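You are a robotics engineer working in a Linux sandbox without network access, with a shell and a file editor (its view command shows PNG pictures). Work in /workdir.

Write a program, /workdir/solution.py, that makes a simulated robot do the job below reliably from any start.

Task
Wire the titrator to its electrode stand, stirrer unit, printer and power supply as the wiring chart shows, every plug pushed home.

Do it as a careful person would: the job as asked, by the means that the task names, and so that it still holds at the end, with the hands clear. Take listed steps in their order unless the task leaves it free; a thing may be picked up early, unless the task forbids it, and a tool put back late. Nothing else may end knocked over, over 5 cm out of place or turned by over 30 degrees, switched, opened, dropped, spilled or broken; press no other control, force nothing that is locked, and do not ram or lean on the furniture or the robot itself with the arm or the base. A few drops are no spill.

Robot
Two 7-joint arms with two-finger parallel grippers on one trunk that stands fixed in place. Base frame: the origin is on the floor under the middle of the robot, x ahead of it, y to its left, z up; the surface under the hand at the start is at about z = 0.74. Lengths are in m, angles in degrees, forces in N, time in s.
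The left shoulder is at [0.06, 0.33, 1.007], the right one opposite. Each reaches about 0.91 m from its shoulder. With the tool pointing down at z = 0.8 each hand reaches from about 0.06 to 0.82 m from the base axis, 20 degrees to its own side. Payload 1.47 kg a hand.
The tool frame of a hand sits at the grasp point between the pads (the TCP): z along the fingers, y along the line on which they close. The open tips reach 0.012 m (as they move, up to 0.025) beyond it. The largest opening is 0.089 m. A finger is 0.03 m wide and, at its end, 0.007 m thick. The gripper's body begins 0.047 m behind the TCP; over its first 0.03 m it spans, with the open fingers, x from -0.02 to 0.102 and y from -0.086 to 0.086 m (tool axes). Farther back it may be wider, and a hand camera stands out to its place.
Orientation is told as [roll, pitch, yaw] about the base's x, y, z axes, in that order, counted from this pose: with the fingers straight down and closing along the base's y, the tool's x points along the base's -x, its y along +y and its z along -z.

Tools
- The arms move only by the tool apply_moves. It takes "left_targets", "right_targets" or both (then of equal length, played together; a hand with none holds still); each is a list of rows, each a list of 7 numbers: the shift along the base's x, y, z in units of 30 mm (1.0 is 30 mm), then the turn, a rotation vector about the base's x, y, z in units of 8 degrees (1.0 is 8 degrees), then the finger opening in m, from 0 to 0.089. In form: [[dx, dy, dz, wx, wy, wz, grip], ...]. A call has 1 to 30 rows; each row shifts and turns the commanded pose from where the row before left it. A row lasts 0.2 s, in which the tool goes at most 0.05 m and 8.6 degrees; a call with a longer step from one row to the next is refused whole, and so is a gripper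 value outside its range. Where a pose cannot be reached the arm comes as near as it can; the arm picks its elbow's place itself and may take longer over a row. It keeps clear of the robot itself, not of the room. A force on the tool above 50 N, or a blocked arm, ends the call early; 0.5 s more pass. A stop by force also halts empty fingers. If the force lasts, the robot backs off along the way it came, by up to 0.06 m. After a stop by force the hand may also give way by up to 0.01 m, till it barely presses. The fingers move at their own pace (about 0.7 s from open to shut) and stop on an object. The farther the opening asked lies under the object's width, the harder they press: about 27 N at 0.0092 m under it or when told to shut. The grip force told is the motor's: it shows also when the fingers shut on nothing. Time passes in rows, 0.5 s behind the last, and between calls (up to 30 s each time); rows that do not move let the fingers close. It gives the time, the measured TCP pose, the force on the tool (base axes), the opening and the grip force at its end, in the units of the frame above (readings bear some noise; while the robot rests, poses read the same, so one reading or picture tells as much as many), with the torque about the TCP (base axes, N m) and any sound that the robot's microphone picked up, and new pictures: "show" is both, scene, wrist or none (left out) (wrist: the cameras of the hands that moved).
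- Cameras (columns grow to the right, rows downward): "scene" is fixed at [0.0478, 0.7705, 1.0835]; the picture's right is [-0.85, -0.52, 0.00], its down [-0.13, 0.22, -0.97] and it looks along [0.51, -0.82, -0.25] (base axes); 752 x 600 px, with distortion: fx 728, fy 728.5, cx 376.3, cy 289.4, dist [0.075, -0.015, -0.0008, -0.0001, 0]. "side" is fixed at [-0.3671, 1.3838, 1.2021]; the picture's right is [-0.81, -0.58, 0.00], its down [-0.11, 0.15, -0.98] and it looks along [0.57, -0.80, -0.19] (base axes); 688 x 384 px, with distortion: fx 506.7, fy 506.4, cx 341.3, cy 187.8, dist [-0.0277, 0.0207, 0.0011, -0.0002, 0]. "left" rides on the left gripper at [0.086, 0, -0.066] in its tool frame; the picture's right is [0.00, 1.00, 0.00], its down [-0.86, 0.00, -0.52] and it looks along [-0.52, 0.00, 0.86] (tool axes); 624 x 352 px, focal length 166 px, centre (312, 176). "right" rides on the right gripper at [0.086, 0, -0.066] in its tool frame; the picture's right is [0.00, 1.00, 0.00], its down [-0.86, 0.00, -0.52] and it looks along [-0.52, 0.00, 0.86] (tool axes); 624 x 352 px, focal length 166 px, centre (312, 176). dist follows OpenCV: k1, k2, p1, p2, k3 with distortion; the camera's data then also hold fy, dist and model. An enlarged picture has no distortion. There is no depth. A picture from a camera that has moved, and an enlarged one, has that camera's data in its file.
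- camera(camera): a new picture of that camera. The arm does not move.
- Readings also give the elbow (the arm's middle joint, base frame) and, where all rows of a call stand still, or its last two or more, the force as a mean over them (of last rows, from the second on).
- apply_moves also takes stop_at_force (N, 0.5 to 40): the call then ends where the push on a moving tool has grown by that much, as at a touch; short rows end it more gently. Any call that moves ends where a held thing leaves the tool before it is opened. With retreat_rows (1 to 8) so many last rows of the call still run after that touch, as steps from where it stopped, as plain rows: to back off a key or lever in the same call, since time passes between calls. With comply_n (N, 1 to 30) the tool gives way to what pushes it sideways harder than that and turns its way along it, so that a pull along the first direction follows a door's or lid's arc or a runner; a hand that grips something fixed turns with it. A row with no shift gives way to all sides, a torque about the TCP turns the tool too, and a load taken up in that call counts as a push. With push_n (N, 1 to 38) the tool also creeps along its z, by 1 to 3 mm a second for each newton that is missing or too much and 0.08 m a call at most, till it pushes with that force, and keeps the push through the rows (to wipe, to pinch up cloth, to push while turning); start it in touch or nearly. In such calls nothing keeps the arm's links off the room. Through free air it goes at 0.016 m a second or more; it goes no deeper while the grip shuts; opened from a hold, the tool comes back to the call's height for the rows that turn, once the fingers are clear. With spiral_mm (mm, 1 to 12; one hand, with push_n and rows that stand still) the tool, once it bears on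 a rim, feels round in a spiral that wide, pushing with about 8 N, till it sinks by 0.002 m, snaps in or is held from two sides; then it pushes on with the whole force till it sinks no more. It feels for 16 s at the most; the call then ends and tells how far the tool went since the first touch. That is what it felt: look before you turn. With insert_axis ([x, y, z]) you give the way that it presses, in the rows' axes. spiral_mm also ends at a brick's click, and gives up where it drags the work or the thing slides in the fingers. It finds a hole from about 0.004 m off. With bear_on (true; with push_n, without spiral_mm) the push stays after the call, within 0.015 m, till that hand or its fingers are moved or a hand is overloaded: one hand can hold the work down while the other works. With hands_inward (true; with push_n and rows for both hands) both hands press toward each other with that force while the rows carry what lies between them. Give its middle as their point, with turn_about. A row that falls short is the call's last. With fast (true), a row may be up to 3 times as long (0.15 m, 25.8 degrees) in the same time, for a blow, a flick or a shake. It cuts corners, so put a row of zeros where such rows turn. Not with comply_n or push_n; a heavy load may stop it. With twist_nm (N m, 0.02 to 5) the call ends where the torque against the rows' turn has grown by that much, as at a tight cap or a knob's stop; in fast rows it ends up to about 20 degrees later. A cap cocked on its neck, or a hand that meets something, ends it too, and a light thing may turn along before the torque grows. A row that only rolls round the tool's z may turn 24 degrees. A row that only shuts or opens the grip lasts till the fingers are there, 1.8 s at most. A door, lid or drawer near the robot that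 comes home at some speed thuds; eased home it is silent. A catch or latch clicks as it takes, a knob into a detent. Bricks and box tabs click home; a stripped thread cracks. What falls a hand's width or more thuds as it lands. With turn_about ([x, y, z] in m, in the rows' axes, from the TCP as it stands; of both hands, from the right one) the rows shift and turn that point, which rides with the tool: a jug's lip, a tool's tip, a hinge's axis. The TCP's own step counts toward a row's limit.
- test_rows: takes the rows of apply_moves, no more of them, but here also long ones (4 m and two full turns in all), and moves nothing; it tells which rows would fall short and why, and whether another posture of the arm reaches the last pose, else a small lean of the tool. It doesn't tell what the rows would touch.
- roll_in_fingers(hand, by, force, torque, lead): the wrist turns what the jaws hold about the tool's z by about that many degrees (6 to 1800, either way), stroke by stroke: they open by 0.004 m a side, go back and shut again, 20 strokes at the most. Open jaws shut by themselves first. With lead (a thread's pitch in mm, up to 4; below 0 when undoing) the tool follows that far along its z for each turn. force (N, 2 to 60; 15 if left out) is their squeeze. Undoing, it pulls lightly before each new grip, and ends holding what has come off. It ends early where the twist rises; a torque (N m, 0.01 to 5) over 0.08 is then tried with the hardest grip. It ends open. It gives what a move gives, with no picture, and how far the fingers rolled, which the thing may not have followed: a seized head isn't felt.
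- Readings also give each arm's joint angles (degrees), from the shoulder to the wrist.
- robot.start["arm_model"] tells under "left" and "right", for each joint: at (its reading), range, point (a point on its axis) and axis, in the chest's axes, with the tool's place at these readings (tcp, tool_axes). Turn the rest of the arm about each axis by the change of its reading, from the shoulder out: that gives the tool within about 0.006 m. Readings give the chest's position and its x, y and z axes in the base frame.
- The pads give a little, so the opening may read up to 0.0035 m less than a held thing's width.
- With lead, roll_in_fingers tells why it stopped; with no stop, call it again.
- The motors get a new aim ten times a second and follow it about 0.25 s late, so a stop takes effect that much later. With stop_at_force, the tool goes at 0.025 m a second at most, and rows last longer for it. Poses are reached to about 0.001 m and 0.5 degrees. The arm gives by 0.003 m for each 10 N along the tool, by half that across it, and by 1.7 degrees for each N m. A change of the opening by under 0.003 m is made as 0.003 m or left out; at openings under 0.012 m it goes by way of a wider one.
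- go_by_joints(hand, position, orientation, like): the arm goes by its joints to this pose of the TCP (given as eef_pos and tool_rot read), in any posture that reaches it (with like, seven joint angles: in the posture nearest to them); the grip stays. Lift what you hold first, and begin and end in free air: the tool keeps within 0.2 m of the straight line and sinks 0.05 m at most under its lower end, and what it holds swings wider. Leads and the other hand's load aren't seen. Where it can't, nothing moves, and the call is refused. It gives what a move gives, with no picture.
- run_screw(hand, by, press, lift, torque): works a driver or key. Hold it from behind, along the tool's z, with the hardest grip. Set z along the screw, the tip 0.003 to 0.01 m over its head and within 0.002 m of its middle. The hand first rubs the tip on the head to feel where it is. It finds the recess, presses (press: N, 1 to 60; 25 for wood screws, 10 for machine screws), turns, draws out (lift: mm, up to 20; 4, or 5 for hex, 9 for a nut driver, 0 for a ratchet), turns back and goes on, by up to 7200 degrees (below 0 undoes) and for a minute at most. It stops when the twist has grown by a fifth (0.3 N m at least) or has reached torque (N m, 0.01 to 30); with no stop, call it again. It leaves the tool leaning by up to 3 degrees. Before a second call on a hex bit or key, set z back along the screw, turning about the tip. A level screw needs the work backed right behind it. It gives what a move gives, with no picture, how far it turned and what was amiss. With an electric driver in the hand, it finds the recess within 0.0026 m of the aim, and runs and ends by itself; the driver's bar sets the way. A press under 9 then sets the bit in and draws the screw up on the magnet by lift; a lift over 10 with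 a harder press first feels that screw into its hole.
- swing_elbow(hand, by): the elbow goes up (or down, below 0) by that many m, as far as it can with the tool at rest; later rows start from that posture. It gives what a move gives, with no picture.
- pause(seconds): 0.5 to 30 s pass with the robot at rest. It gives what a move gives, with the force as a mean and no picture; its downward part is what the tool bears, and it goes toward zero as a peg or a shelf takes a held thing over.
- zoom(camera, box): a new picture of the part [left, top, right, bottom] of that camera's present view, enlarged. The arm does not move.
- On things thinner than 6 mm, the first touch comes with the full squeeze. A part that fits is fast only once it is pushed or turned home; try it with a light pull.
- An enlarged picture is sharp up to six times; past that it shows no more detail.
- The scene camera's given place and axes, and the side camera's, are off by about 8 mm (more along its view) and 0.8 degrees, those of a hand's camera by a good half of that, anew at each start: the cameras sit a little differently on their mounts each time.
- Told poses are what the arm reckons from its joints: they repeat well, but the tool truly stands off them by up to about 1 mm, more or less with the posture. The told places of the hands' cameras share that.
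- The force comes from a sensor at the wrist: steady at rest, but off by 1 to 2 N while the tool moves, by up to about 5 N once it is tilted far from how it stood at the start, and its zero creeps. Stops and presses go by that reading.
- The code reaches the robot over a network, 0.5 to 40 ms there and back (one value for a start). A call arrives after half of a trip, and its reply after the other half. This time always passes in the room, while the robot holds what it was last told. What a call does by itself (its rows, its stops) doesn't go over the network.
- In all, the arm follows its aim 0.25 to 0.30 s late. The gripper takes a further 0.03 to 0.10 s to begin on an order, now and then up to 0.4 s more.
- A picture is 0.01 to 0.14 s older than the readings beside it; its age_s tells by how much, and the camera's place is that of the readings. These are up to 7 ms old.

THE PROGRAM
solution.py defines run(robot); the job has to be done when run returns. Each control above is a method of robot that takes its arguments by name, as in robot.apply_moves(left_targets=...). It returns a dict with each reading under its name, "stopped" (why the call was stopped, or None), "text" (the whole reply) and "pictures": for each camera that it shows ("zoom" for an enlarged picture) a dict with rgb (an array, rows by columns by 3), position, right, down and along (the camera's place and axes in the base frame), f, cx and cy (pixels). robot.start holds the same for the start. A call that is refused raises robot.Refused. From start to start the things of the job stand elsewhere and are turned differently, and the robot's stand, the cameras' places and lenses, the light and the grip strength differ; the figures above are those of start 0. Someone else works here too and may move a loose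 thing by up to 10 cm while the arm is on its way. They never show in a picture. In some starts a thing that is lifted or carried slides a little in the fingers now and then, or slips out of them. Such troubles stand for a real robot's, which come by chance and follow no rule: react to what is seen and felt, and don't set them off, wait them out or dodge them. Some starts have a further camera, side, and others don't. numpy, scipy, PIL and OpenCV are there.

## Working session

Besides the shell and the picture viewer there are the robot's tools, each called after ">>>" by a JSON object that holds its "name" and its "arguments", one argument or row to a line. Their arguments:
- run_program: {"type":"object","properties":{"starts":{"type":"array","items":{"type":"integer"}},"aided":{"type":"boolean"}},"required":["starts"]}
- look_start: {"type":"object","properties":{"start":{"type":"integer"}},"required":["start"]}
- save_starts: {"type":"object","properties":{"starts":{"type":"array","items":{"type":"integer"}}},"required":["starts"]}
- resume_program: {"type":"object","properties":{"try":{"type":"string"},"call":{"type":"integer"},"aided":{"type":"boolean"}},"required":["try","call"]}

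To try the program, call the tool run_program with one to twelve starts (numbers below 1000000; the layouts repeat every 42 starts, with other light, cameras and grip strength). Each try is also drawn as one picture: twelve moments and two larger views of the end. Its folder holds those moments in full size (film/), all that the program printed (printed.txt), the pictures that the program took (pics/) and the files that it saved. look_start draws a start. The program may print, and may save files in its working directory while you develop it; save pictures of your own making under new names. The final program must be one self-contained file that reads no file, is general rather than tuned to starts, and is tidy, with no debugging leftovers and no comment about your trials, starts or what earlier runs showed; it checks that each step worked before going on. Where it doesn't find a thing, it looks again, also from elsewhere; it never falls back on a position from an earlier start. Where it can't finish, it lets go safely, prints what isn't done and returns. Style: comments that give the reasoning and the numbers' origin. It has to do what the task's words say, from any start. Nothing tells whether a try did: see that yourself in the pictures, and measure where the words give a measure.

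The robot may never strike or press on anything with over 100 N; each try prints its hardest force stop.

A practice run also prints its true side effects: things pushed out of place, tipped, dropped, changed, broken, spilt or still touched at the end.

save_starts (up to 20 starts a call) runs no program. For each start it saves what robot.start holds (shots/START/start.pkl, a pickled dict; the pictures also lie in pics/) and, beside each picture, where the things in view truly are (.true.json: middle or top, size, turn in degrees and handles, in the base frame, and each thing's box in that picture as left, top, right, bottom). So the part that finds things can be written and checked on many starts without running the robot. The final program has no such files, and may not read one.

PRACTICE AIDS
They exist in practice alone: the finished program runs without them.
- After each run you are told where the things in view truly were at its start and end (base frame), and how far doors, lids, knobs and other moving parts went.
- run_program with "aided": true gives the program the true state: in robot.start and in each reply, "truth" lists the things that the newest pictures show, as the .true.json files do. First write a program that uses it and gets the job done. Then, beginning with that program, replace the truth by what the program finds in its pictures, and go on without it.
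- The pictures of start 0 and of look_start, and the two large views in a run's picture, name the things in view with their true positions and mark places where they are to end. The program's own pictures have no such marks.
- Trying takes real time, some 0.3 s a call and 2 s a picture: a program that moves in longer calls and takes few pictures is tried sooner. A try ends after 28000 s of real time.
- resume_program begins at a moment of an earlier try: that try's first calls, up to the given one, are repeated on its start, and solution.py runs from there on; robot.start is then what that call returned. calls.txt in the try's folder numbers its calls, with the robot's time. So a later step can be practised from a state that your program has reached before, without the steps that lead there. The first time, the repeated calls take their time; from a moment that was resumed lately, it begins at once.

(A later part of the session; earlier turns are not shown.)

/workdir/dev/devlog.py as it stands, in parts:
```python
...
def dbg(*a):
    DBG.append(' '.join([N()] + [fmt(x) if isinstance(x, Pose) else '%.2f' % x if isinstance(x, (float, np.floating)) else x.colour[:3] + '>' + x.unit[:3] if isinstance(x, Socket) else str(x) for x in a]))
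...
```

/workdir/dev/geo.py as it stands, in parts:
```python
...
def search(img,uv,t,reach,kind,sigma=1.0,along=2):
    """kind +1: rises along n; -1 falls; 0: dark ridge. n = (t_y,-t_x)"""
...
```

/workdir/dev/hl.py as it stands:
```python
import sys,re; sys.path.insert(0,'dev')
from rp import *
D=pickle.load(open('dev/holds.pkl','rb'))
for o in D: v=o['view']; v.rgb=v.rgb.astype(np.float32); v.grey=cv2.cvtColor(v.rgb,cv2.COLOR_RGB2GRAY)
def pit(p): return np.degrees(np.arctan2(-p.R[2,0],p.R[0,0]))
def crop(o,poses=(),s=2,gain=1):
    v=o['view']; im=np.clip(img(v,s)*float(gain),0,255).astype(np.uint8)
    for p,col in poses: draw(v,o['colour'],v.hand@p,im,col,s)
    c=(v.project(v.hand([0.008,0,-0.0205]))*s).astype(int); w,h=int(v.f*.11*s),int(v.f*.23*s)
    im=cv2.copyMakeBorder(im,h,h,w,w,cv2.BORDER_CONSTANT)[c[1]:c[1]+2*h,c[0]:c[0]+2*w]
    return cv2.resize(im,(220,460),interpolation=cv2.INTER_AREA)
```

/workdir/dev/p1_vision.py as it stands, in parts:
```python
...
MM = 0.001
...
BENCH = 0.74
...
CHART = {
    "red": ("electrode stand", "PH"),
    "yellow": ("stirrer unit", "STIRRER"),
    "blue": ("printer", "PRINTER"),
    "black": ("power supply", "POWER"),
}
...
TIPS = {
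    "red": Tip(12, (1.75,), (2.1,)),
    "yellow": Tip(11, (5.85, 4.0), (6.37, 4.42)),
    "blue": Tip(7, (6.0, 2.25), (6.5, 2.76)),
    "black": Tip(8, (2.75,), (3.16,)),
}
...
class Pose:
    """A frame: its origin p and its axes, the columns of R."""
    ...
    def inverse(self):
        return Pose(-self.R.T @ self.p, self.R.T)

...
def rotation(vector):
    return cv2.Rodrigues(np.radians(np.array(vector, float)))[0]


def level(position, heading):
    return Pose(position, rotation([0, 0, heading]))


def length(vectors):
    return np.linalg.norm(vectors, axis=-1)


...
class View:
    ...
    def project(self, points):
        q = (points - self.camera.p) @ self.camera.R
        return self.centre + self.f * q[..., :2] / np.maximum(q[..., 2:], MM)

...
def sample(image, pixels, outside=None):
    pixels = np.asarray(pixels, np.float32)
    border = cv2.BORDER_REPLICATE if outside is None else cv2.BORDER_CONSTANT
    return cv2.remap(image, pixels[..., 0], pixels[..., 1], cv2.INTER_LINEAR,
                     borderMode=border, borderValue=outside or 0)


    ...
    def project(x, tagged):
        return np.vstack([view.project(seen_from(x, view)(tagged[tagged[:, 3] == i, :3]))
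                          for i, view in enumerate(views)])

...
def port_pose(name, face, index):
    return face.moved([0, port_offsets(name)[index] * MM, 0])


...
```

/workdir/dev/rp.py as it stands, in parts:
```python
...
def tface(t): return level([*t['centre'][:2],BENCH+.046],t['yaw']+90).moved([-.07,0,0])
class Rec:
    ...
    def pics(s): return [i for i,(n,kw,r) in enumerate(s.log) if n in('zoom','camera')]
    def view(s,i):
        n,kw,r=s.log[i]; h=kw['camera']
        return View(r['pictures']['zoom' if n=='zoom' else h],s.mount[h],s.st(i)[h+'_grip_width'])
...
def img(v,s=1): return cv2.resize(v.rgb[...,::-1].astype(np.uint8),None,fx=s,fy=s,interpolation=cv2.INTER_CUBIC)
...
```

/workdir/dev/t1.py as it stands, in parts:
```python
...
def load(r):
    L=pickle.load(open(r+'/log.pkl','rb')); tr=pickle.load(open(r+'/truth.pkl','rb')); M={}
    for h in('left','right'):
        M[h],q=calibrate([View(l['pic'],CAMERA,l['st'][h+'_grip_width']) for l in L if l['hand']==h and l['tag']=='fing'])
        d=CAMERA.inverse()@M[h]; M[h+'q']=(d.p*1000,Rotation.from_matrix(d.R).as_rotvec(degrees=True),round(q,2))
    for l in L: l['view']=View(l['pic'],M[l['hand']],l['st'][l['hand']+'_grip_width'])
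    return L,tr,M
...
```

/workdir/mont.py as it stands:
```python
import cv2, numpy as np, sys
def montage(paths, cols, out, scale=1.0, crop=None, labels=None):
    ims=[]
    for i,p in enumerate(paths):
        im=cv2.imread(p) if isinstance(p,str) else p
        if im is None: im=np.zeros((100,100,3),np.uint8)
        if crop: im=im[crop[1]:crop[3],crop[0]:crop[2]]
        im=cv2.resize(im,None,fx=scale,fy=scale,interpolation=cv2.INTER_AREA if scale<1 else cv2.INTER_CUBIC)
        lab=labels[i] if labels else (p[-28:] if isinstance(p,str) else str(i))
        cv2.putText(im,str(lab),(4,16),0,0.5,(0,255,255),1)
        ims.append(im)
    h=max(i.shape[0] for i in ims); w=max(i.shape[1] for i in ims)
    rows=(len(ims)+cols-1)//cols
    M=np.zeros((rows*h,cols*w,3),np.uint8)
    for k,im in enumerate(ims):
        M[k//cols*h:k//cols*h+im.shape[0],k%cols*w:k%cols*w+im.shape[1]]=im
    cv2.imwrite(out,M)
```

View /workdir/v/m1.png

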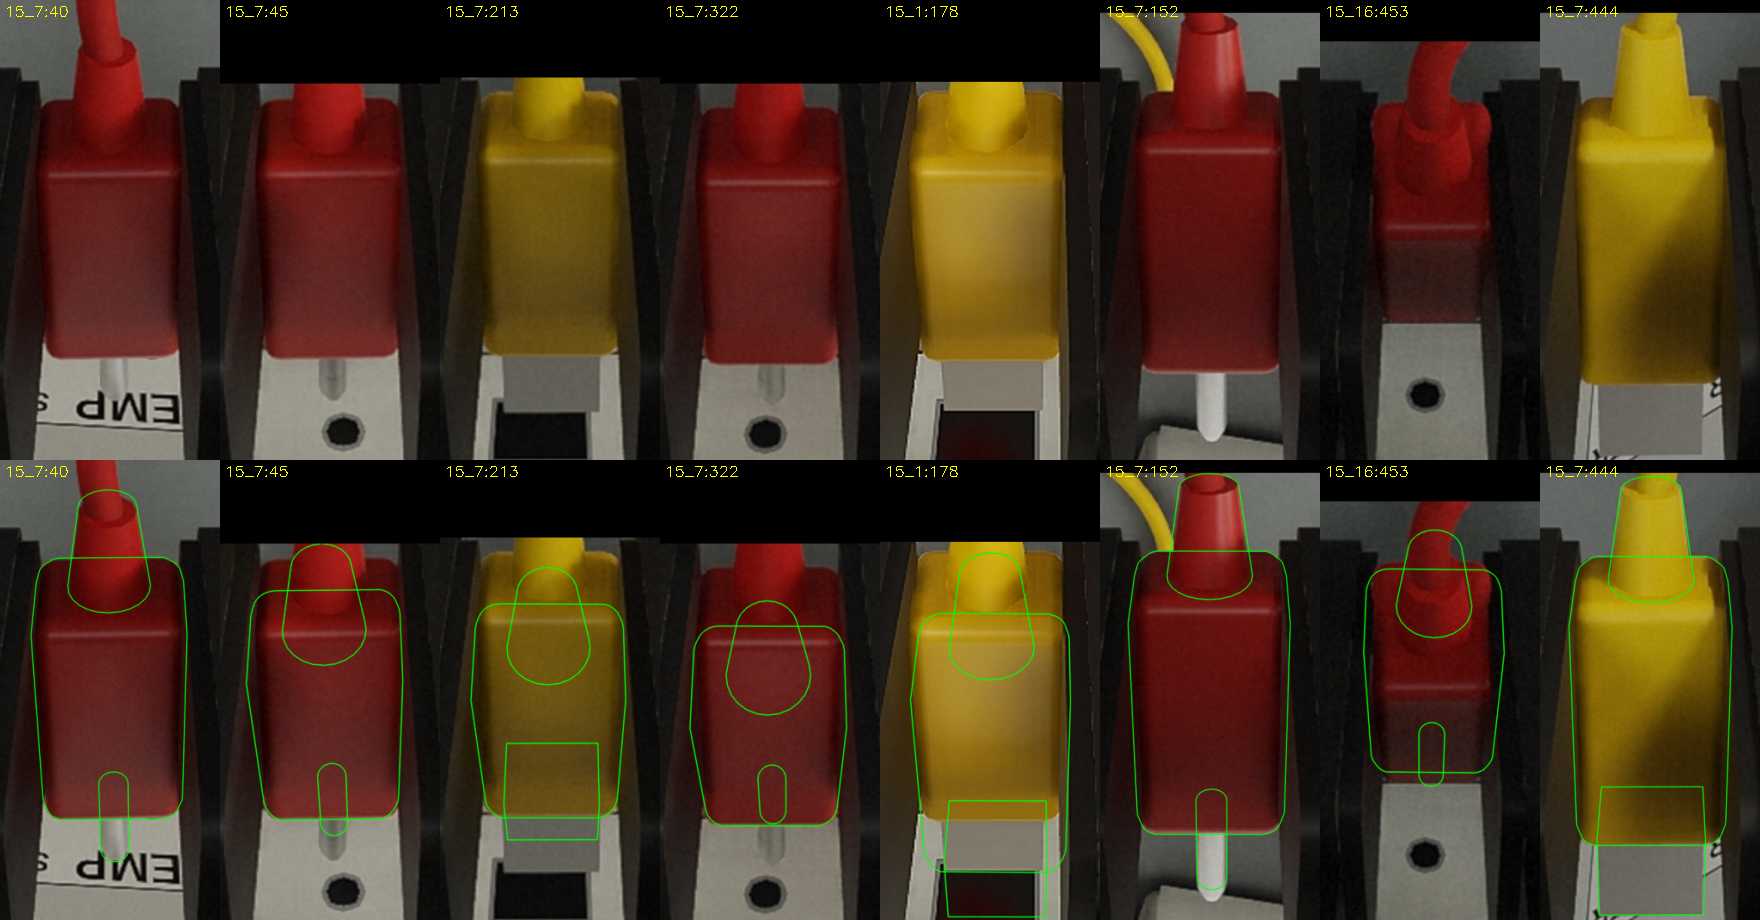

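```bash
cd /workdir && cat > dev/t24.py <<'E'
"""true plug pose in the port's frame over calls"""
import sys,re; sys.path.insert(0,'dev')
from rp import *
log=pickle.load(open('runs/'+sys.argv[1]+'/calls.pkl','rb')); c=sys.argv[2]; u=sys.argv[3]; k=int(sys.argv[4]); h=sys.argv[5]
U=None
for i in range(len(log)):
    r=log[i][2]
    if not isinstance(r,dict): continue
    U=([t for t in r.get('truth') or [] if t['name']==u] or [U])[0]
    if i not in eval(sys.argv[6]) or h+'_eef_pos' not in r: continue
    P=port_pose(u,tface(U),k); T=[t for t in r['truth'] if t['name']==c+' plug']
    t=min(T,key=lambda t:length(np.array(t['centre'])-r[h+'_eef_pos']))
    L=(25+15+TIPS[c].length)/2*MM
    pl=level(t['centre'],t['yaw']+90)@Pose(R=rotation([0,90-t['tilt'],0]))
    print(i,'tip',(P.inverse()@pl)([L,0,0]).round(4)*1e3,'pitch',90-t['tilt'],'yaw',t['yaw']-U['yaw'],'unit',U['centre'],U['yaw'],'F',np.array(r[h+'_force']),'T',np.array(r[h+'_ft_torque']),'hand',np.array(r[h+'_tool_rot']))
E
python3 dev/t24.py 015_start7 red "electrode stand" 0 left "[159,160,161,162,163,164,166,170,172,175,179,180,181,182,183,184]"; awk -F'[][]' '$2>=430 && $2<=465' runs/015_start7/dbg.txt | grep -v "plugs\|wound False" | cut -c1-100 | head -20;  python3 dev/t24.py 015_start7 yellow titrator 2 left "range(450,466)"
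```

```text
159 tip [-3.1  1.   0.3] pitch -5 yaw 0.0 unit [0.639, 0.276, 0.85] -90.0 F [-0.7 -0.7 -0.2] T [ 0.08 -0.11  0.01] hand [0.2 6.5 0.2]
160 tip [-0.1  1.  -0.7] pitch -5 yaw 0.0 unit [0.639, 0.276, 0.85] -90.0 F [-1.4 -0.5 -0.6] T [ 0.03 -0.04  0.02] hand [0.2 6.7 0.1]
161 tip [ 1.9  0.  -0.7] pitch -5 yaw 0.0 unit [0.639, 0.276, 0.85] -90.0 F [-4.5  0.1 -0.2] T [0.05 0.08 0.03] hand [ 0.1  6.7 -0.3]
162 tip [ 2.9  0.  -0.7] pitch -5 yaw 0.0 unit [0.639, 0.276, 0.85] -90.0 F [-8.1 -0.6  1.7] T [0.05 0.08 0.01] hand [ 0.1  6.7 -0.3]
163 tip [ 4.9  0.  -0.7] pitch -5 yaw 0.0 unit [0.639, 0.276, 0.85] -90.0 F [-7.  -0.5 -0.2] T [0.04 0.14 0.02] hand [-0.1  6.4 -0.3]
164 tip [ 5.9  0.  -0.7] pitch -5 yaw 0.0 unit [0.639, 0.276, 0.85] -90.0 F [-16.2   0.7   6.1] T [0.05 0.16 0.05] hand [-0.1  6.7 -0.2]
166 tip [ 5.9 -0.5 -0.7] pitch -5 yaw -1.0 unit [0.639, 0.276, 0.85] -90.0 F [-21.9  -0.4   4. ] T [-0.01  0.31  0.02] hand [ 0.2  6.7 -0.3]
170 tip [ 6.9  0.  -0.7] pitch -5 yaw 0.0 unit [0.639, 0.276, 0.85] -90.0 F [-33.    0.2   3.3] T [0.03 0.54 0.08] hand [ 0.1  6.7 -0.2]
172 tip [ 6.9  0.  -0.7] pitch -5 yaw 0.0 unit [0.639, 0.276, 0.85] -90.0 F [-36.2   0.    2.6] T [0.04 0.68 0.01] hand [ 0.1  6.8 -0.3]
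175 tip [ 6.9  0.  -0.3] pitch -6 yaw 0.0 unit [0.639, 0.276, 0.85] -90.0 F [-36.   -0.3   3.4] T [0.02 0.72 0.08] hand [-0.2  6.5 -0.3]
179 tip [ 6.9  0.  -0.3] pitch -6 yaw 0.0 unit [0.639, 0.276, 0.85] -90.0 F [-39.4  -0.8   6.7] T [-0.01  0.45  0.07] hand [ 0.1  6.3 -0.1]
180 tip [4.9 0.  3.8] pitch -4 yaw 0.0 unit [0.642, 0.276, 0.852] -90.0 F [-18.7   0.4  -8.4] T [-0.04  0.78  0.  ] hand [0.  5.1 0. ]
181 tip [ 2. -1. 10.] pitch 0 yaw 0.0 unit [0.631, 0.277, 0.855] -90.0 F [  3.6   0.  -10.2] T [0.04 0.31 0.06] hand [-0.1  2.5  0.3]
182 tip [-8.5  0.  33. ] pitch 11 yaw 0.0 unit [0.641, 0.277, 0.863] -90.0 F [  3.   -0.1 -11.2] T [-0.01  0.36  0.02] hand [-0.2  2.6  0.1]
183 tip [-13.9  -0.1  45.7] pitch 21 yaw -4.0 unit [0.631, 0.257, 0.865] -86.0 F [-2.   1.6 -5. ] T [-0.1   0.25  0.02] hand [  0.1 -13.9   0.2]
184 tip [-19.2   0.7  44.8] pitch 23 yaw -3.0 unit [0.627, 0.257, 0.865] -87.0 F [-4.7  0.6 -2.3] T [-0.04  0.23  0.02] hand [ -0.2 -12.2  -0.1]
[435] above 0.89 [-0.5 0.2 0.0|0.0 0.0 -12.6] 0.97
[435] entry [0. 0. 30.] 0 direct 0 solid 0
[438] hover [5.1 -3.2 0.0|0.0 0.0 -1.1] 0.61
[440] down [-0.7 0.2 -0.9|-0.2 -0.1 -0.0] False
[441] width 16.50 [9.6 -0.0 -19.7|0.0 0.0 0.0]
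[444] hold 16.50 [4.6 0.1 -15.6|-0.1 -8.4 -0.4] 1.00
[446] face titrator 0.81 fit [-21.3 -2.2 3.3|-0.1 -0.3 -0.2] 0.99
[449] hold 15.90 [4.6 0.0 -15.8|-0.3 -9.6 -0.2] 0.80
[449] lineup face [0.5 -2.1 -3.1|0.1 0.3 -0.0] 1.00
[453] touch [2.53 -0.07 -2.07] [-0.7 -0.1 -1.4]
[454] push [4.6 -0.02 -2.12] [-5.3 0.89 -0.3] 
[455] push [6.64 -0.38 -1.97] [-6. 1.39 -0.7] 
[456] push [6.77 -0.38 -1.93] [-14.01 4.08 2.9] 
[457] push [6.77 -0.38 -1.93] [-17.41 4.87 2.6] 
[458] push [6.95 -0.44 -1.88] [-22.01 4.27 2.] 
[459] push [6.77 -0.46 -1.93] [-23.31 3.36 3.3] 
[460] push [6.77 -0.48 -1.93] [-31.61 4.85 4.4] 
[461] push [6.77 -0.53 -1.93] [-36.31 6.04 3.3] 
[462] push [6.48 -0.53 -1.87] [-38.71 4.34 4.] 
[463] push [4.8 1.23 -1.4] [-4.48 -11.01 -10.1] 
450 tip [-5.5  0.7  0.9] pitch -2 yaw 0.0 unit [0.639, -0.057, 0.821] -90.0 F [-0.3  0.  -0.2] T [ 0.02 -0.05  0.02] hand [0.1 9.9 0.1]
451 tip [-5.5  0.7  1.9] pitch -2 yaw 0.0 unit [0.639, -0.057, 0.821] -90.0 F [-0.2 -0.1 -0.2] T [ 0.02 -0.03  0.01] hand [0.  9.4 0.1]
452 tip [-5.5 -0.3  0.9] pitch -2 yaw 0.0 unit [0.639, -0.057, 0.821] -90.0 F [-0.1 -0.3 -0.6] T [ 0.04 -0.01  0.01] hand [0.7 9.8 0.2]
453 tip [ 1.5  0.7 -1.1] pitch -2 yaw 0.0 unit [0.639, -0.057, 0.821] -90.0 F [-0.8 -0.4 -2. ] T [0.09 0.12 0.  ] hand [0.7 9.9 0.1]
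454 tip [ 2.5  0.7 -1.1] pitch -2 yaw 0.0 unit [0.639, -0.057, 0.821] -90.0 F [-5.4  0.6 -0.9] T [0.09 0.04 0.03] hand [ 0.2 10.   0. ]
455 tip [ 5.5  0.7 -1.1] pitch -2 yaw 0.0 unit [0.639, -0.057, 0.821] -90.0 F [-6.1  1.1 -1.3] T [0.09 0.07 0.04] hand [0.6 9.5 0.1]
456 tip [ 5.5 -0.3 -1.1] pitch -2 yaw 0.0 unit [0.639, -0.057, 0.821] -90.0 F [-14.1   3.8   2.3] T [ 0.24 -0.32  0.17] hand [0.6 9.4 0.1]
457 tip [ 5.5 -0.3 -1.1] pitch -2 yaw 0.0 unit [0.639, -0.057, 0.821] -90.0 F [-17.5   4.6   2. ] T [ 0.17 -0.43  0.03] hand [0.6 9.4 0.1]
458 tip [ 5.5 -0.3 -0.7] pitch -3 yaw 0.0 unit [0.639, -0.057, 0.821] -90.0 F [-22.1   4.    1.4] T [-0.12 -1.06  0.11] hand [0.3 9.1 0.1]
459 tip [ 5.5 -0.3 -1.1] pitch -2 yaw 0.0 unit [0.639, -0.057, 0.821] -90.0 F [-23.4   3.1   2.7] T [ 0.57 -0.43  0.16] hand [0.2 9.4 0.1]
460 tip [ 5.5 -0.3 -1.1] pitch -2 yaw 0.0 unit [0.639, -0.057, 0.821] -90.0 F [-31.7   4.6   3.8] T [ 0.42 -0.83  0.19] hand [0.1 9.4 0.1]
461 tip [ 5.5 -0.3 -1.1] pitch -2 yaw 0.0 unit [0.639, -0.057, 0.821] -90.0 F [-36.4   5.8   2.7] T [ 0.1  -1.47  0.31] hand [0.1 9.4 0. ]
462 tip [ 5.5 -0.3 -1.1] pitch -2 yaw 0.0 unit [0.639, -0.057, 0.821] -90.0 F [-38.8   4.1   3.4] T [ 0.53 -1.19  0.31] hand [0.1 9.7 0. ]
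463 tip [ 4.5  1.2 -1. ] pitch 0 yaw -1.0 unit [0.638, -0.057, 0.821] -90.0 F [ -4.6 -11.3 -10.7] T [ 0.06  0.09 -0.18] hand [-0.1 11.  -0.4]
464 tip [-16.3   2.7   3.7] pitch 3 yaw 2.0 unit [0.635, -0.053, 0.821] -92.0 F [ 0.2 -0.1 -0.4] T [0.03 0.04 0.01] hand [ 0.2 10.4  0.5]
465 tip [-16.3   2.7  32.7] pitch 3 yaw 2.0 unit [0.635, -0.053, 0.821] -92.0 F [ 0.  -0.4 -0.2] T [0.08 0.01 0.01] hand [ 0.2 10.4  0.5]
```

```bash
cd /workdir && python3 - <<'E'
import pickle,numpy as np
log=pickle.load(open('runs/015_start7/calls.pkl','rb'))
for c,idx in (('red',[126,128,129,130,131,132,133,143,146,148,149,151]),('yellow',[435,438,440,441,443])):
  for i in idx:
    r=log[i][2]; j=i
    while 'left_eef_pos' not in log[j][2]: j-=1
    p=np.array(log[j][2]['left_eef_pos'])
    T=[t for t in r['truth'] if t['name']==c+' plug']
    if T: t=min(T,key=lambda t:np.linalg.norm(t['centre']-p)); print(i,p,log[j][2]['left_grip_width'],log[j][2]['left_gripper_force'],{k:v for k,v in t.items() if k!='name'})
E
rm -f v/m1.png; python3 dev/rp.py 015_start7 "[135,137,143,146,435,438]" 1
```

```text
126 [0.5498 0.277  0.8065] 0.0159 28.0 {'centre': [0.55, 0.276, 0.79], 'size': [0.016, 0.013, 0.054], 'yaw': -92.0, 'tilt': 137, 'foot_top_z': [0.765, 0.814]}
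128 [0.5287 0.2764 0.8458] 0.0159 27.8 {'centre': [0.529, 0.276, 0.829], 'size': [0.016, 0.013, 0.054], 'yaw': -92.0, 'tilt': 139, 'foot_top_z': [0.804, 0.854]}
129 [0.3596 0.1965 0.8462] 0.0159 28.0 {'centre': [0.36, 0.197, 0.829], 'size': [0.016, 0.013, 0.054], 'yaw': -91.0, 'tilt': 137, 'foot_top_z': [0.805, 0.853]}
130 [0.3609 0.1963 0.7811] 0.0159 27.6 {'centre': [0.361, 0.197, 0.764], 'size': [0.016, 0.013, 0.054], 'yaw': -91.0, 'tilt': 136, 'foot_top_z': [0.74, 0.788]}
131 [0.3595 0.1969 0.7804] 0.0228 0.1 {'centre': [0.377, 0.201, 0.748], 'size': [0.016, 0.013, 0.054], 'yaw': -75.0, 'tilt': 97, 'foot_top_z': [0.739, 0.758]}
132 [0.3591 0.1971 0.8309] 0.0228 0.0 {'centre': [0.377, 0.201, 0.748], 'size': [0.016, 0.013, 0.054], 'yaw': -75.0, 'tilt': 97, 'foot_top_z': [0.739, 0.758]}
133 [0.3596 0.196  0.9196] 0.0228 0.2 {'centre': [0.377, 0.201, 0.748], 'size': [0.016, 0.013, 0.054], 'yaw': -75.0, 'tilt': 97, 'foot_top_z': [0.739, 0.758]}
143 [0.455  0.2022 1.0008] 0.03 0.1 {'centre': [0.377, 0.201, 0.748], 'size': [0.016, 0.013, 0.054], 'yaw': -75.0, 'tilt': 97, 'foot_top_z': [0.739, 0.758]}
146 [0.3708 0.1996 0.8166] 0.03 0.1 {'centre': [0.377, 0.201, 0.748], 'size': [0.016, 0.013, 0.054], 'yaw': -75.0, 'tilt': 97, 'foot_top_z': [0.739, 0.758]}
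148 [0.3715 0.2007 0.7662] 0.03 0.0 {'centre': [0.377, 0.201, 0.748], 'size': [0.016, 0.013, 0.054], 'yaw': -75.0, 'tilt': 97, 'foot_top_z': [0.739, 0.758]}
149 [0.3715 0.2007 0.7662] 0.0159 27.6 {'centre': [0.377, 0.202, 0.749], 'size': [0.016, 0.013, 0.054], 'yaw': -75.0, 'tilt': 97, 'foot_top_z': [0.739, 0.758]}
151 [0.3717 0.2008 0.8761] 0.0159 28.0 {'centre': [0.376, 0.202, 0.858], 'size': [0.016, 0.013, 0.054], 'yaw': -75.0, 'tilt': 101, 'foot_top_z': [0.846, 0.869]}
435 [ 0.5641 -0.0598  0.9992] 0.0297 0.0 {'centre': [0.486, -0.062, 0.75], 'size': [0.016, 0.013, 0.053], 'yaw': -132.0, 'tilt': 102, 'foot_top_z': [0.738, 0.762]}
438 [ 0.4815 -0.0548  0.8179] 0.0297 0.0 {'centre': [0.486, -0.062, 0.75], 'size': [0.016, 0.013, 0.053], 'yaw': -132.0, 'tilt': 102, 'foot_top_z': [0.738, 0.762]}
440 [ 0.4832 -0.0591  0.7661] 0.0297 0.0 {'centre': [0.486, -0.062, 0.75], 'size': [0.016, 0.013, 0.053], 'yaw': -132.0, 'tilt': 102, 'foot_top_z': [0.738, 0.762]}
441 [ 0.4833 -0.0591  0.7662] 0.0165 27.8 {'centre': [0.486, -0.062, 0.75], 'size': [0.016, 0.013, 0.053], 'yaw': -135.0, 'tilt': 102, 'foot_top_z': [0.738, 0.762]}
443 [ 0.4828 -0.0593  0.8765] 0.0165 27.6 {'centre': [0.485, -0.063, 0.86], 'size': [0.016, 0.013, 0.053], 'yaw': -134.0, 'tilt': 102, 'foot_top_z': [0.848, 0.872]}
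```

View /workdir/v/m1.png

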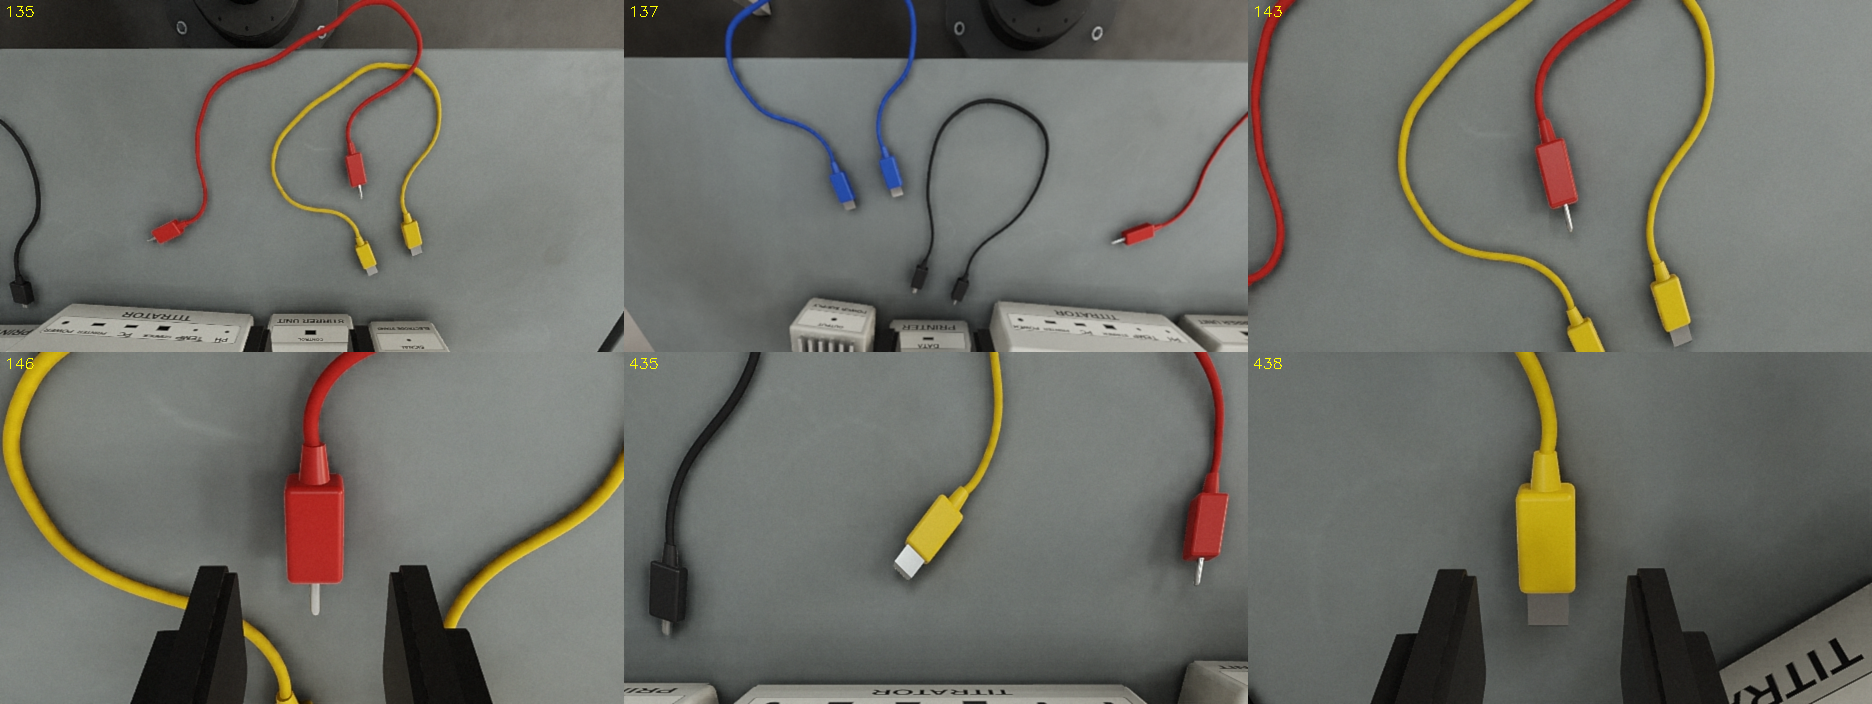

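```bash
cd /workdir && rm -f v/m1.png; python3 - <<'E'
import sys; sys.path.insert(0,'dev')
from hl import *
L=[o for o in D if o['k']==1]
print(len(L),Counter(o['colour'] for o in L))
B=[o for o in L if o['colour']=='black'][::2][:12]+[o for o in L if o['colour']=='blue'][::4][:4]
montage([crop(o,gain=1.8) for o in B],8,'v/m1.png',1,labels=[o['tag'] for o in B])
for c in CHART:
    E=np.array([[*(o['fit'].p-o['true'].p)[[0,2]]*1e3,pit(o['fit'])-pit(o['true']),o['q']] for o in L if o['colour']==c])
    print(c,np.median(E,0),E.std(0))
E
```

```text
120 Counter({'red': 41, 'blue': 28, 'yellow': 26, 'black': 25})
red [ 0.95  0.23 -0.08  0.98] [1.11 1.56 3.31 0.09]
yellow [0.63 0.4  0.17 0.98] [0.76 0.66 0.82 0.07]
blue [ 0.33 -0.65  0.19  1.  ] [0.73 0.6  0.72 0.03]
black [ 0.53 -0.41 -0.76  0.96] [0.64 0.68 0.65 0.06]
```

View /workdir/v/m1.png

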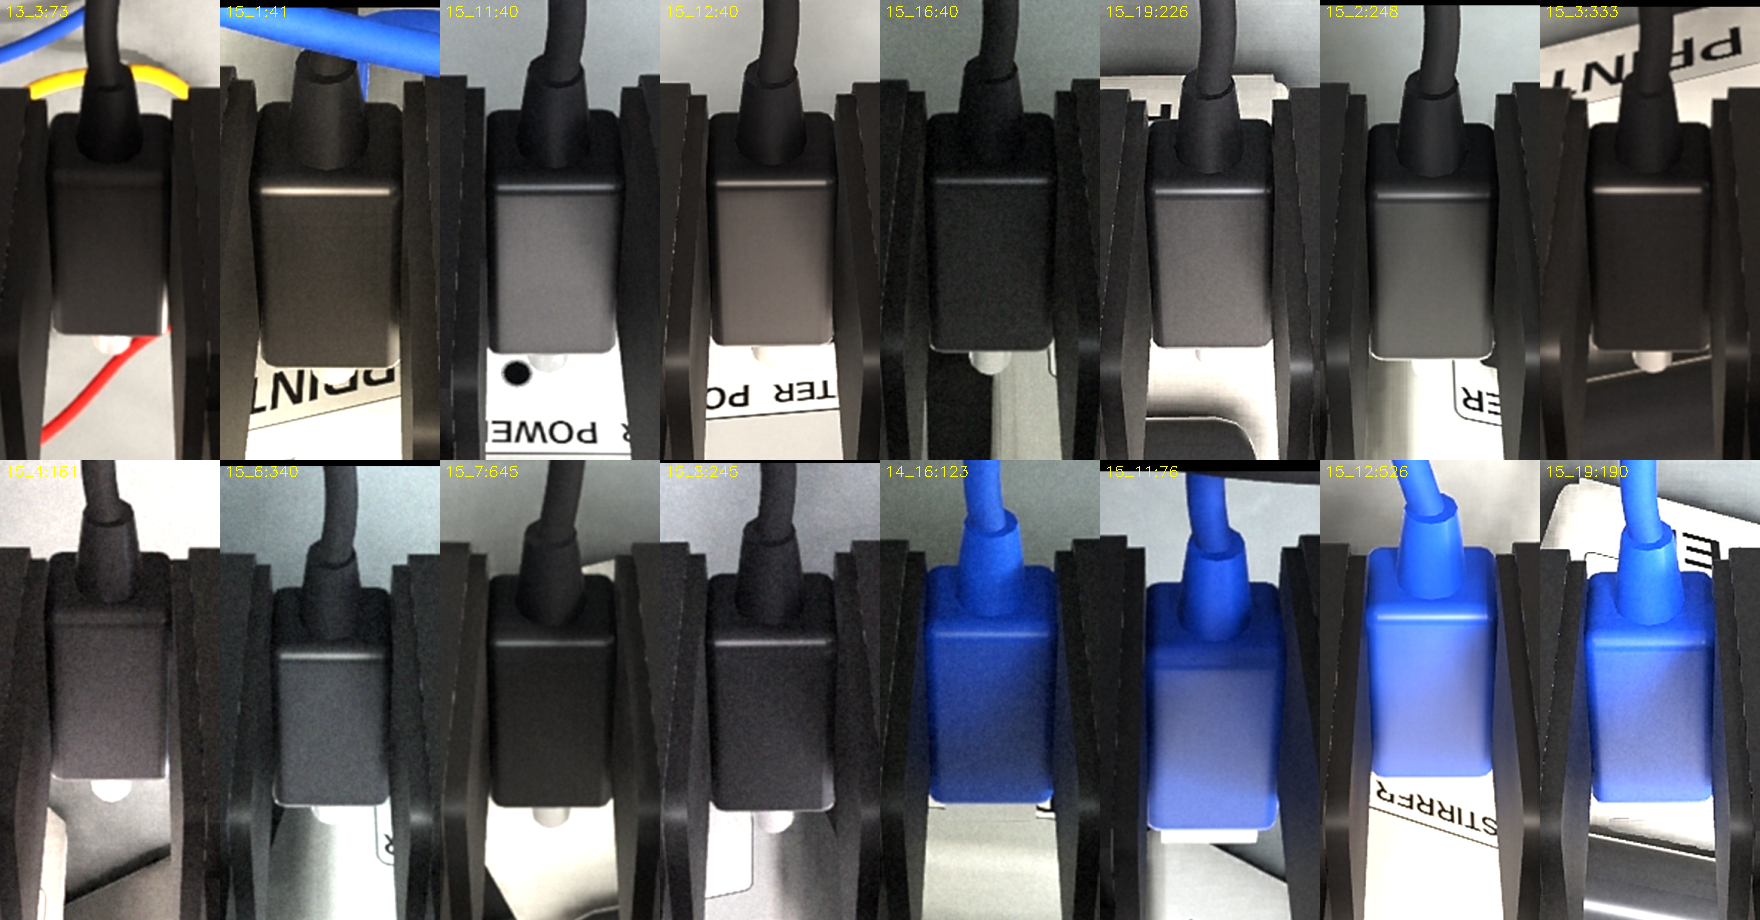

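```bash
cd /workdir && rm -f v/m1.png; python3 - <<'E'
import sys,re; sys.path.insert(0,'dev')
from rp import *
ims=[];lab=[]
for s in (1,2,4,6,8,19):
    R=Rec('015_start%d'%s); T=open(R.run+'/dbg.txt').read()
    for m in re.finditer(r'(CONNECT.*)\n(?:.*wound.*\n)*\[(\d+)\] above.*\n(.*entry None.*)\n',T):
        ims.append(img(R.view(int(m.group(2))))); lab.append('%d:%s'%(s,m.group(2))); print(lab[-1],m.group(1),m.group(3))
montage(ims,4,'v/m1.png',0.75,labels=lab)
E
```

```text
1:141 CONNECT bla>tit [537.7 -38.6 746.5|0.0 0.0 40.0] failures 0 wound 0 [141] entry None None direct 0 solid 0
1:274 CONNECT bla>tit [509.5 -54.8 746.5|0.0 0.0 50.0] failures 1 wound 0 [274] entry None None direct 0 solid 0
2:107 CONNECT red>tit [423.2 -12.6 746.5|0.0 0.0 -80.0] failures 0 wound 0 [107] entry None None direct 0 solid 0
2:308 CONNECT blu>pri [424.4 -390.7 746.5|0.0 0.0 -80.0] failures 0 wound 0 [308] entry None None direct 142 solid 0
4:106 CONNECT blu>pri [489.6 -244.8 746.5|0.0 0.0 -70.0] failures 0 wound 0 [106] entry None None direct 58 solid 0
4:129 CONNECT blu>pri [477.1 -239.6 746.5|0.0 0.0 -70.0] failures 1 wound 0 [129] entry None None direct 42 solid 0
4:304 CONNECT red>tit [508.2 200.5 746.5|0.0 0.0 -60.0] failures 0 wound 0 [304] entry None None direct 0 solid 0
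6:270 CONNECT red>tit [470.2 -23.8 746.5|0.0 0.0 -40.0] failures 2 wound 0 [270] entry None None direct 0 solid 0
8:139 CONNECT red>tit [449.9 -0.3 746.5|0.0 0.0 -70.0] failures 0 wound 0 [139] entry None None direct 1 solid 0
19:253 CONNECT blu>pri [523.7 -190.2 746.5|0.0 0.0 -50.0] failures 0 wound 0 [253] entry None None direct 0 solid 0
```

View /workdir/v/m1.png

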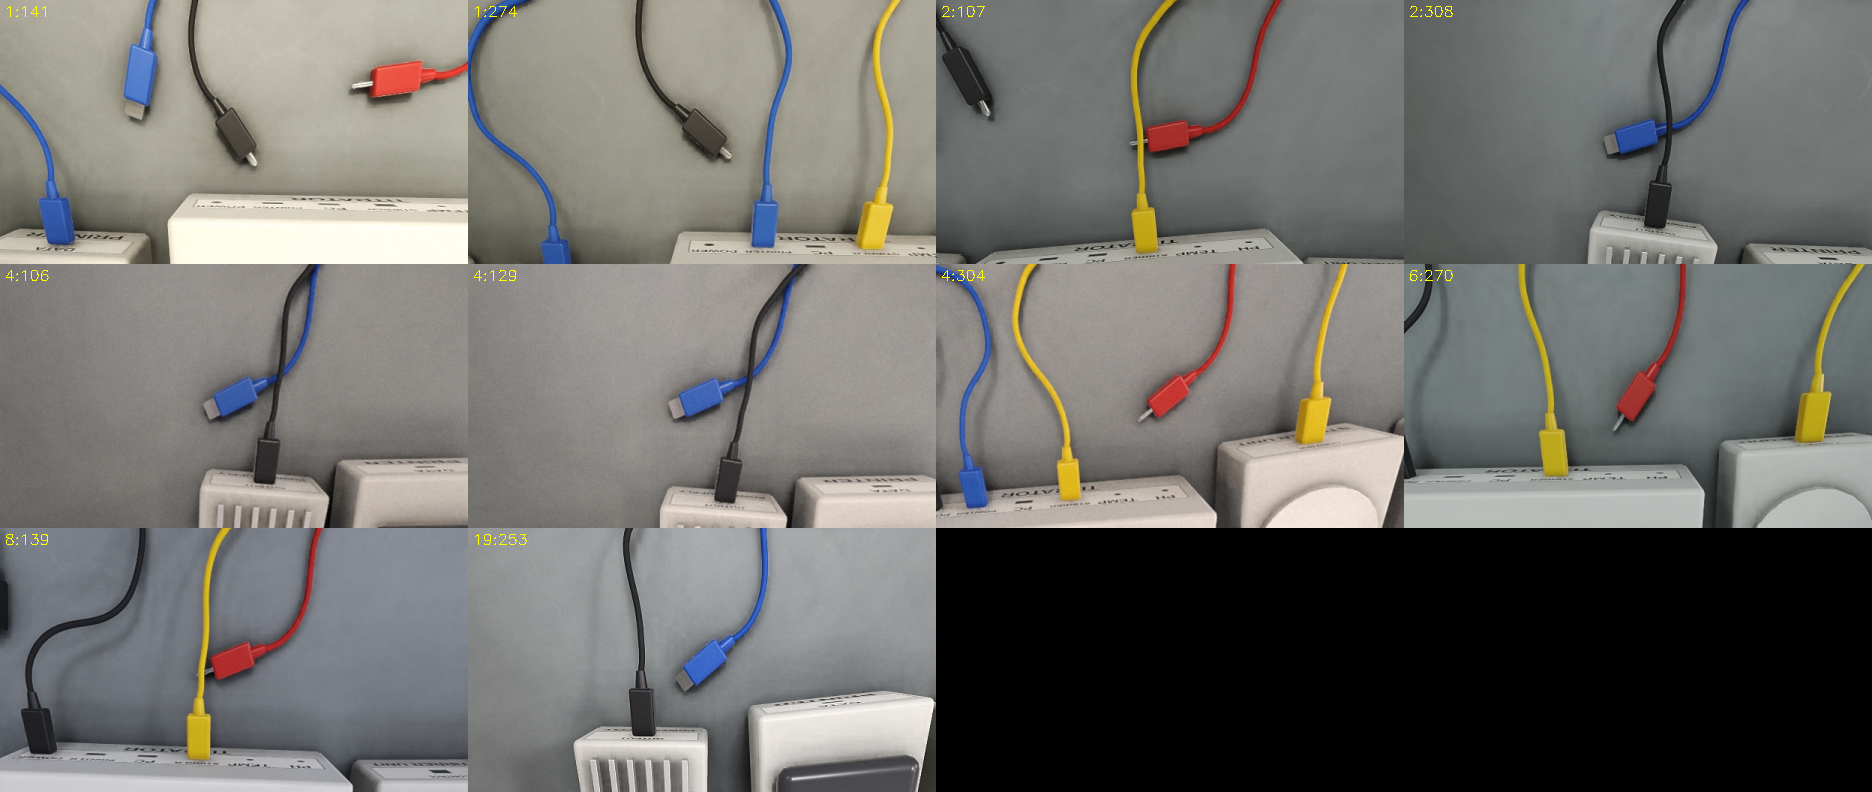

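```bash
cd /workdir && cat > dev/ov.py <<'E'
"""bird's-eye overview per round: python3 dev/ov.py RUN [from to]"""
import sys,re; sys.path.insert(0,'dev')
from rp import *
R=Rec(sys.argv[1]); T=open(R.run+'/dbg.txt').read(); lo,hi=(int(sys.argv[2]),int(sys.argv[3])) if len(sys.argv)>2 else (0,9999)
m=re.search(r'tit [\d.]+ \[([\d.]+) ([-\d.]+)',T); fx,fy=float(m.group(1))/1e3,float(m.group(2))/1e3
ims=[];lab=[]
for m in re.finditer(r'\[(\d+)\] CONNECT (\S+)',T):
    i=int(m.group(1))
    if not lo<=i<=hi: continue
    P=[k for k in R.pics() if k<=i][-2:]; V2=sorted((R.view(k) for k in P),key=lambda v:-v.hand.p[1])
    xs=np.arange(fx+.05,fx-.31,-.0012); ys=np.arange(fy+.45,fy-.45,-.0012)
    pts=np.stack([*np.meshgrid(xs,ys,indexing='ij'),np.full((len(xs),len(ys)),BENCH+.005)],-1)
    a,b=(sample(v.rgb,v.project(pts),outside=0) for v in V2)
    w=(pts[...,1:2]>fy); im=np.where(w,a,b)[...,::-1]
    ims.append(np.clip(im*(125/np.median(im)),0,255).astype(np.uint8)); lab.append('%d %s'%(i,m.group(2)))
montage(ims,3,'v/m1.png',float(sys.argv[4]) if len(sys.argv)>4 else 0.82,labels=lab)
E
rm -f v/m1.png; python3 dev/ov.py 015_start12; grep -v "plugs\|wound False\|wound True\|push \|face\|plan\|touch\|hold " runs/015_start12/dbg.txt | awk -F'[][]' '$2>=240' | cut -c1-140 | sed 's/ 746.5|-*0.0 -*0.0//' | head -130
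```

```text
[245] CONNECT yel>sti [575.7 297.9 80.0] failures 0 wound 0
[251] above 0.78 [0.4 -1.1 0.0|0.0 0.0 -1.2] 0.70
[251] entry [0. 32. 30.] 0 direct 177 solid 0
[254] hover [2.4 6.0 0.0|0.0 0.0 -0.1] 0.93
[256] down [0.1 -0.4 1.3|0.0 0.0 0.1] False
[258] width 16.00 [9.0 0.0 -23.9|0.0 0.0 0.0]
[275] pushed True 8.52 slid -0.61
[282] CONNECT red>tit [642.4 54.6 40.0] failures 0 wound 9
[287] DRAW left red>tit [642.4 54.6 40.0] wound 9 at 14 cost 56 [546.9 28.4 765.0|0.0 0.0 86.0] to [516.09 188.44 746.5]
[289] down [0.8 0.4 0.5|0.1 0.1 -0.3] True
[290] pinched 2.30
[291] drawn [523.9 146.5 777.5|-0.2 -0.3 86.2] 2.30 stopped in row 14 (left hand): the force on the tool changed
[294] TROUBLE the red plug lies badly
[298] CONNECT red>tit [553.9 -46.6 -60.0] failures 1 wound 0
[304] above 0.62 [0.8 1.7 0.0|0.0 0.0 2.8] 0.49
[304] entry [36. 0. 23.] 169 direct 489 solid 0
[307] hover [3.3 -5.2 0.0|0.0 0.0 0.6] 0.22
[309] down [5.8 -0.3 2.8|0.1 -0.4 -0.3] True
[311] TROUBLE the fingers met something beside the red plug
[315] CONNECT red>tit [540.4 -50.4 -70.0] failures 2 wound 0
[323] above 0.71 [0.7 0.2 0.0|0.0 0.0 -0.5] 0.57
[323] entry [0. -32. 23.] 62 direct 394 solid 0
[326] hover [1.8 -4.5 0.0|0.0 0.0 -0.2] 0.58
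[328] down [-0.2 -0.2 1.8|0.0 0.2 -0.1] False
[332] TROUBLE the fingers missed the red plug
[336] CONNECT red>tit [560.1 -44.0 -50.0] failures 3 wound 0
[341] DRAW left red>tit [560.1 -44.0 -50.0] wound 14 at 16 cost 122 [473.4 93.1 765.0|0.0 0.0 62.0] to [536.09 293.15 746.5]
[343] down [0.6 0.2 4.1|-0.2 0.1 0.0] True
[344] pinched 3.60
[345] drawn [490.7 148.2 780.6|0.2 0.1 62.1] 3.60 stopped in row 8 (left hand): the force on the tool changed 
[348] TROUBLE the red plug lies badly
[352] CONNECT red>tit [552.5 -42.4 -60.0] failures 4 wound 0
[358] above 0.70 [1.4 1.3 0.0|0.0 0.0 4.2] 0.85
[358] entry [36. 0. 30.] 172 direct 589 solid 0
[361] hover [1.8 -4.8 0.0|0.0 0.0 0.5] 0.48
[363] down [0.1 -1.0 0.7|0.2 -0.3 0.1] False
[368] TROUBLE the plug or its cord caught on something
[372] CONNECT red>tit [532.7 -60.0 -80.0] failures 5 wound 1
[378] above 0.77 [-0.7 1.4 0.0|0.0 0.0 -0.6] 0.91
[378] entry None None direct 715 solid 65
[384] DRAW left red>tit [532.7 -60.0 -80.0] wound 1 at 10 cost 40 [468.0 36.2 765.0|0.0 0.0 114.0] to [476.09 136.19 746.5]
[386] down [-0.2 -0.1 1.8|-0.4 0.1 0.0] True
[387] pinched 2.90
[388] drawn [476.3 135.9 769.1|0.3 0.2 114.0] 2.90 
[391] TROUBLE there is no room beside the red plug
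[395] CONNECT red>tit [542.6 14.8 -70.0] failures 6 wound 0
[403] above 0.82 [1.3 -1.5 0.0|0.0 0.0 -1.1] 0.93
[403] entry [-24. 0. 30.] 8 direct 202 solid 0
[406] hover [1.1 -4.3 0.0|0.0 0.0 -0.0] 0.85
[408] down [-2.6 -1.2 -0.5|0.1 -0.0 -0.0] False
[410] width 16.00 [11.6 0.0 -22.5|0.0 0.0 0.0]
[430] pushed True 10.47 slid 0.71
[437] inspect yel>tit -0.61 1.00
[439] inspect red>tit -0.32 1.00
[441] inspect yel>sti -0.30 1.00
[443] inspect red>ele -0.19 1.00
[447] inspect bla>pow -0.28 0.73
[449] inspect blu>pri -0.00 0.00
[451] inspect blu>pri -0.00 0.00
[453] inspect bla>tit 1.59 0.73
[455] inspect blu>tit -0.00 0.00
[457] inspect blu>tit -0.00 0.00
[461] CONNECT blu>pri [618.7 -123.3 0.0] failures 0 wound 0
[467] above 0.91 [1.9 2.1 0.0|0.0 0.0 2.7] 1.00
[467] entry [-12. 0. 30.] 0 direct 31 solid 0
[470] hover [-2.1 -0.1 0.0|0.0 0.0 0.1] 1.00
[472] down [-13.6 0.4 5.8|0.3 0.2 0.4] True
[474] TROUBLE the fingers met something beside the blue plug
[478] CONNECT blu>pri [619.8 -122.3 0.0] failures 1 wound 0
[484] above 0.88 [0.8 0.8 0.0|0.0 0.0 3.1] 1.00
[484] entry [-24. 0. 30.] 0 direct 30 solid 0
[487] hover [-1.5 0.4 0.0|0.0 0.0 0.0] 1.00
[489] down [-7.8 -0.8 -0.5|-0.0 -0.5 -0.2] True
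[491] TROUBLE the fingers met something beside the blue plug
[495] CONNECT blu>pri [620.1 -121.9 0.0] failures 2 wound 0
[500] DRAW right blu>pri [620.1 -121.9 0.0] wound 0 at 2 cost 8 [575.3 -124.7 765.0|0.0 0.0 10.0] to [514.43 -84.7 746.5]
[502] down [-0.1 1.6 0.2|-0.1 -0.2 0.1] True
[503] pinched 3.20
[504] drawn [514.1 -85.0 768.5|0.3 0.1 9.6] 3.20 
[507] TROUBLE the blue plug lies badly
[511] CONNECT blu>tit [567.6 -31.7 20.0] failures 0 wound 0
[517] above 0.88 [2.2 2.3 0.0|0.0 0.0 2.9] 1.00
[517] entry [24. 0. 30.] 0 direct 120 solid 0
[520] hover [-1.0 2.2 0.0|0.0 0.0 0.0] 0.95
[522] down [0.2 0.5 0.4|-0.2 -0.1 0.0] False
[523] width 16.00 [8.7 -0.0 -23.4|0.0 0.0 0.0]
[540] pushed True 11.26 slid 0.78
[547] CONNECT blu>pri [566.4 -55.5 90.0] failures 3 wound 0
[553] above 0.63 [1.4 -2.4 0.0|0.0 0.0 -2.0] 0.84
[553] entry [0. 32. 30.] 0 direct 223 solid 0
[556] hover [3.5 5.9 0.0|0.0 0.0 -0.1] 0.83
[558] down [-0.3 -1.3 0.7|-0.1 -0.0 0.1] False
[560] width 16.00 [9.0 0.0 -23.6|0.0 0.0 0.0]
[561] lay down [507.2 -150.1 770.1|0.0 0.0 0.0]
[567] TROUBLE the blue plug has to be taken anew
[571] CONNECT blu>pri [548.1 -124.6 20.0] failures 4 wound 0
[577] above 0.88 [-0.1 0.1 0.0|0.0 0.0 -1.7] 1.00
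[577] entry [-12. 0. 23.] 22 direct 90 solid 0
[580] hover [1.6 2.0 0.0|0.0 0.0 -0.1] 0.60
[582] down [0.1 0.4 1.2|0.1 0.1 0.2] False
[584] width 16.40 [8.9 -0.0 -24.2|0.0 0.0 0.0]
[602] pushed True 18.75 slid 2.93
[609] inspect yel>tit -1.01 1.00
[611] inspect red>tit -0.44 1.00
[613] inspect yel>sti -0.47 1.00
[615] inspect red>ele -0.19 1.00
[619] inspect bla>pow -0.21 0.79
[621] inspect blu>pri -1.27 1.00
[623] inspect bla>tit 4.74 0.45
[627] width 17.30 [9.0 0.0 -20.5|0.0 0.0 0.0]
[627] lay down [445.6 -53.5 767.0|0.0 0.0 0.0]
[633] TROUBLE the black plug is not squarely in the fingers
[637] CONNECT bla>tit [468.5 -66.3 40.0] failures 1 wound 0
[643] above 0.54 [-1.5 1.7 0.0|0.0 0.0 -0.8] 0.58
[643] entry [-48. 0. 30.] 16 direct 235 solid 0
[646] hover [0.9 2.7 0.0|0.0 0.0 -1.1] 0.41
[648] down [-0.0 -0.7 0.0|0.0 0.0 -0.4] False
[652] TROUBLE the fingers missed the black plug
[656] CONNECT bla>tit [503.1 -47.2 -140.0] failures 2 wound 0
[662] above 0.50 [-9.8 -4.3 0.0|-0.0 -0.0 -178.8] 0.43
[664] TROUBLE the black plug is not where it was seen
[671] inspect yel>tit -1.01 1.00
[673] inspect red>tit -0.44 1.00
[675] inspect yel>sti -0.29 1.00
[677] inspect red>ele -0.37 1.00
[681] inspect bla>pow 0.01 0.77
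[683] inspect blu>pri -1.28 1.00
[685] inspect bla>tit 4.37 0.10
[687] inspect bla>tit 4.08 0.07
[689] inspect blu>tit -0.96 1.00
```

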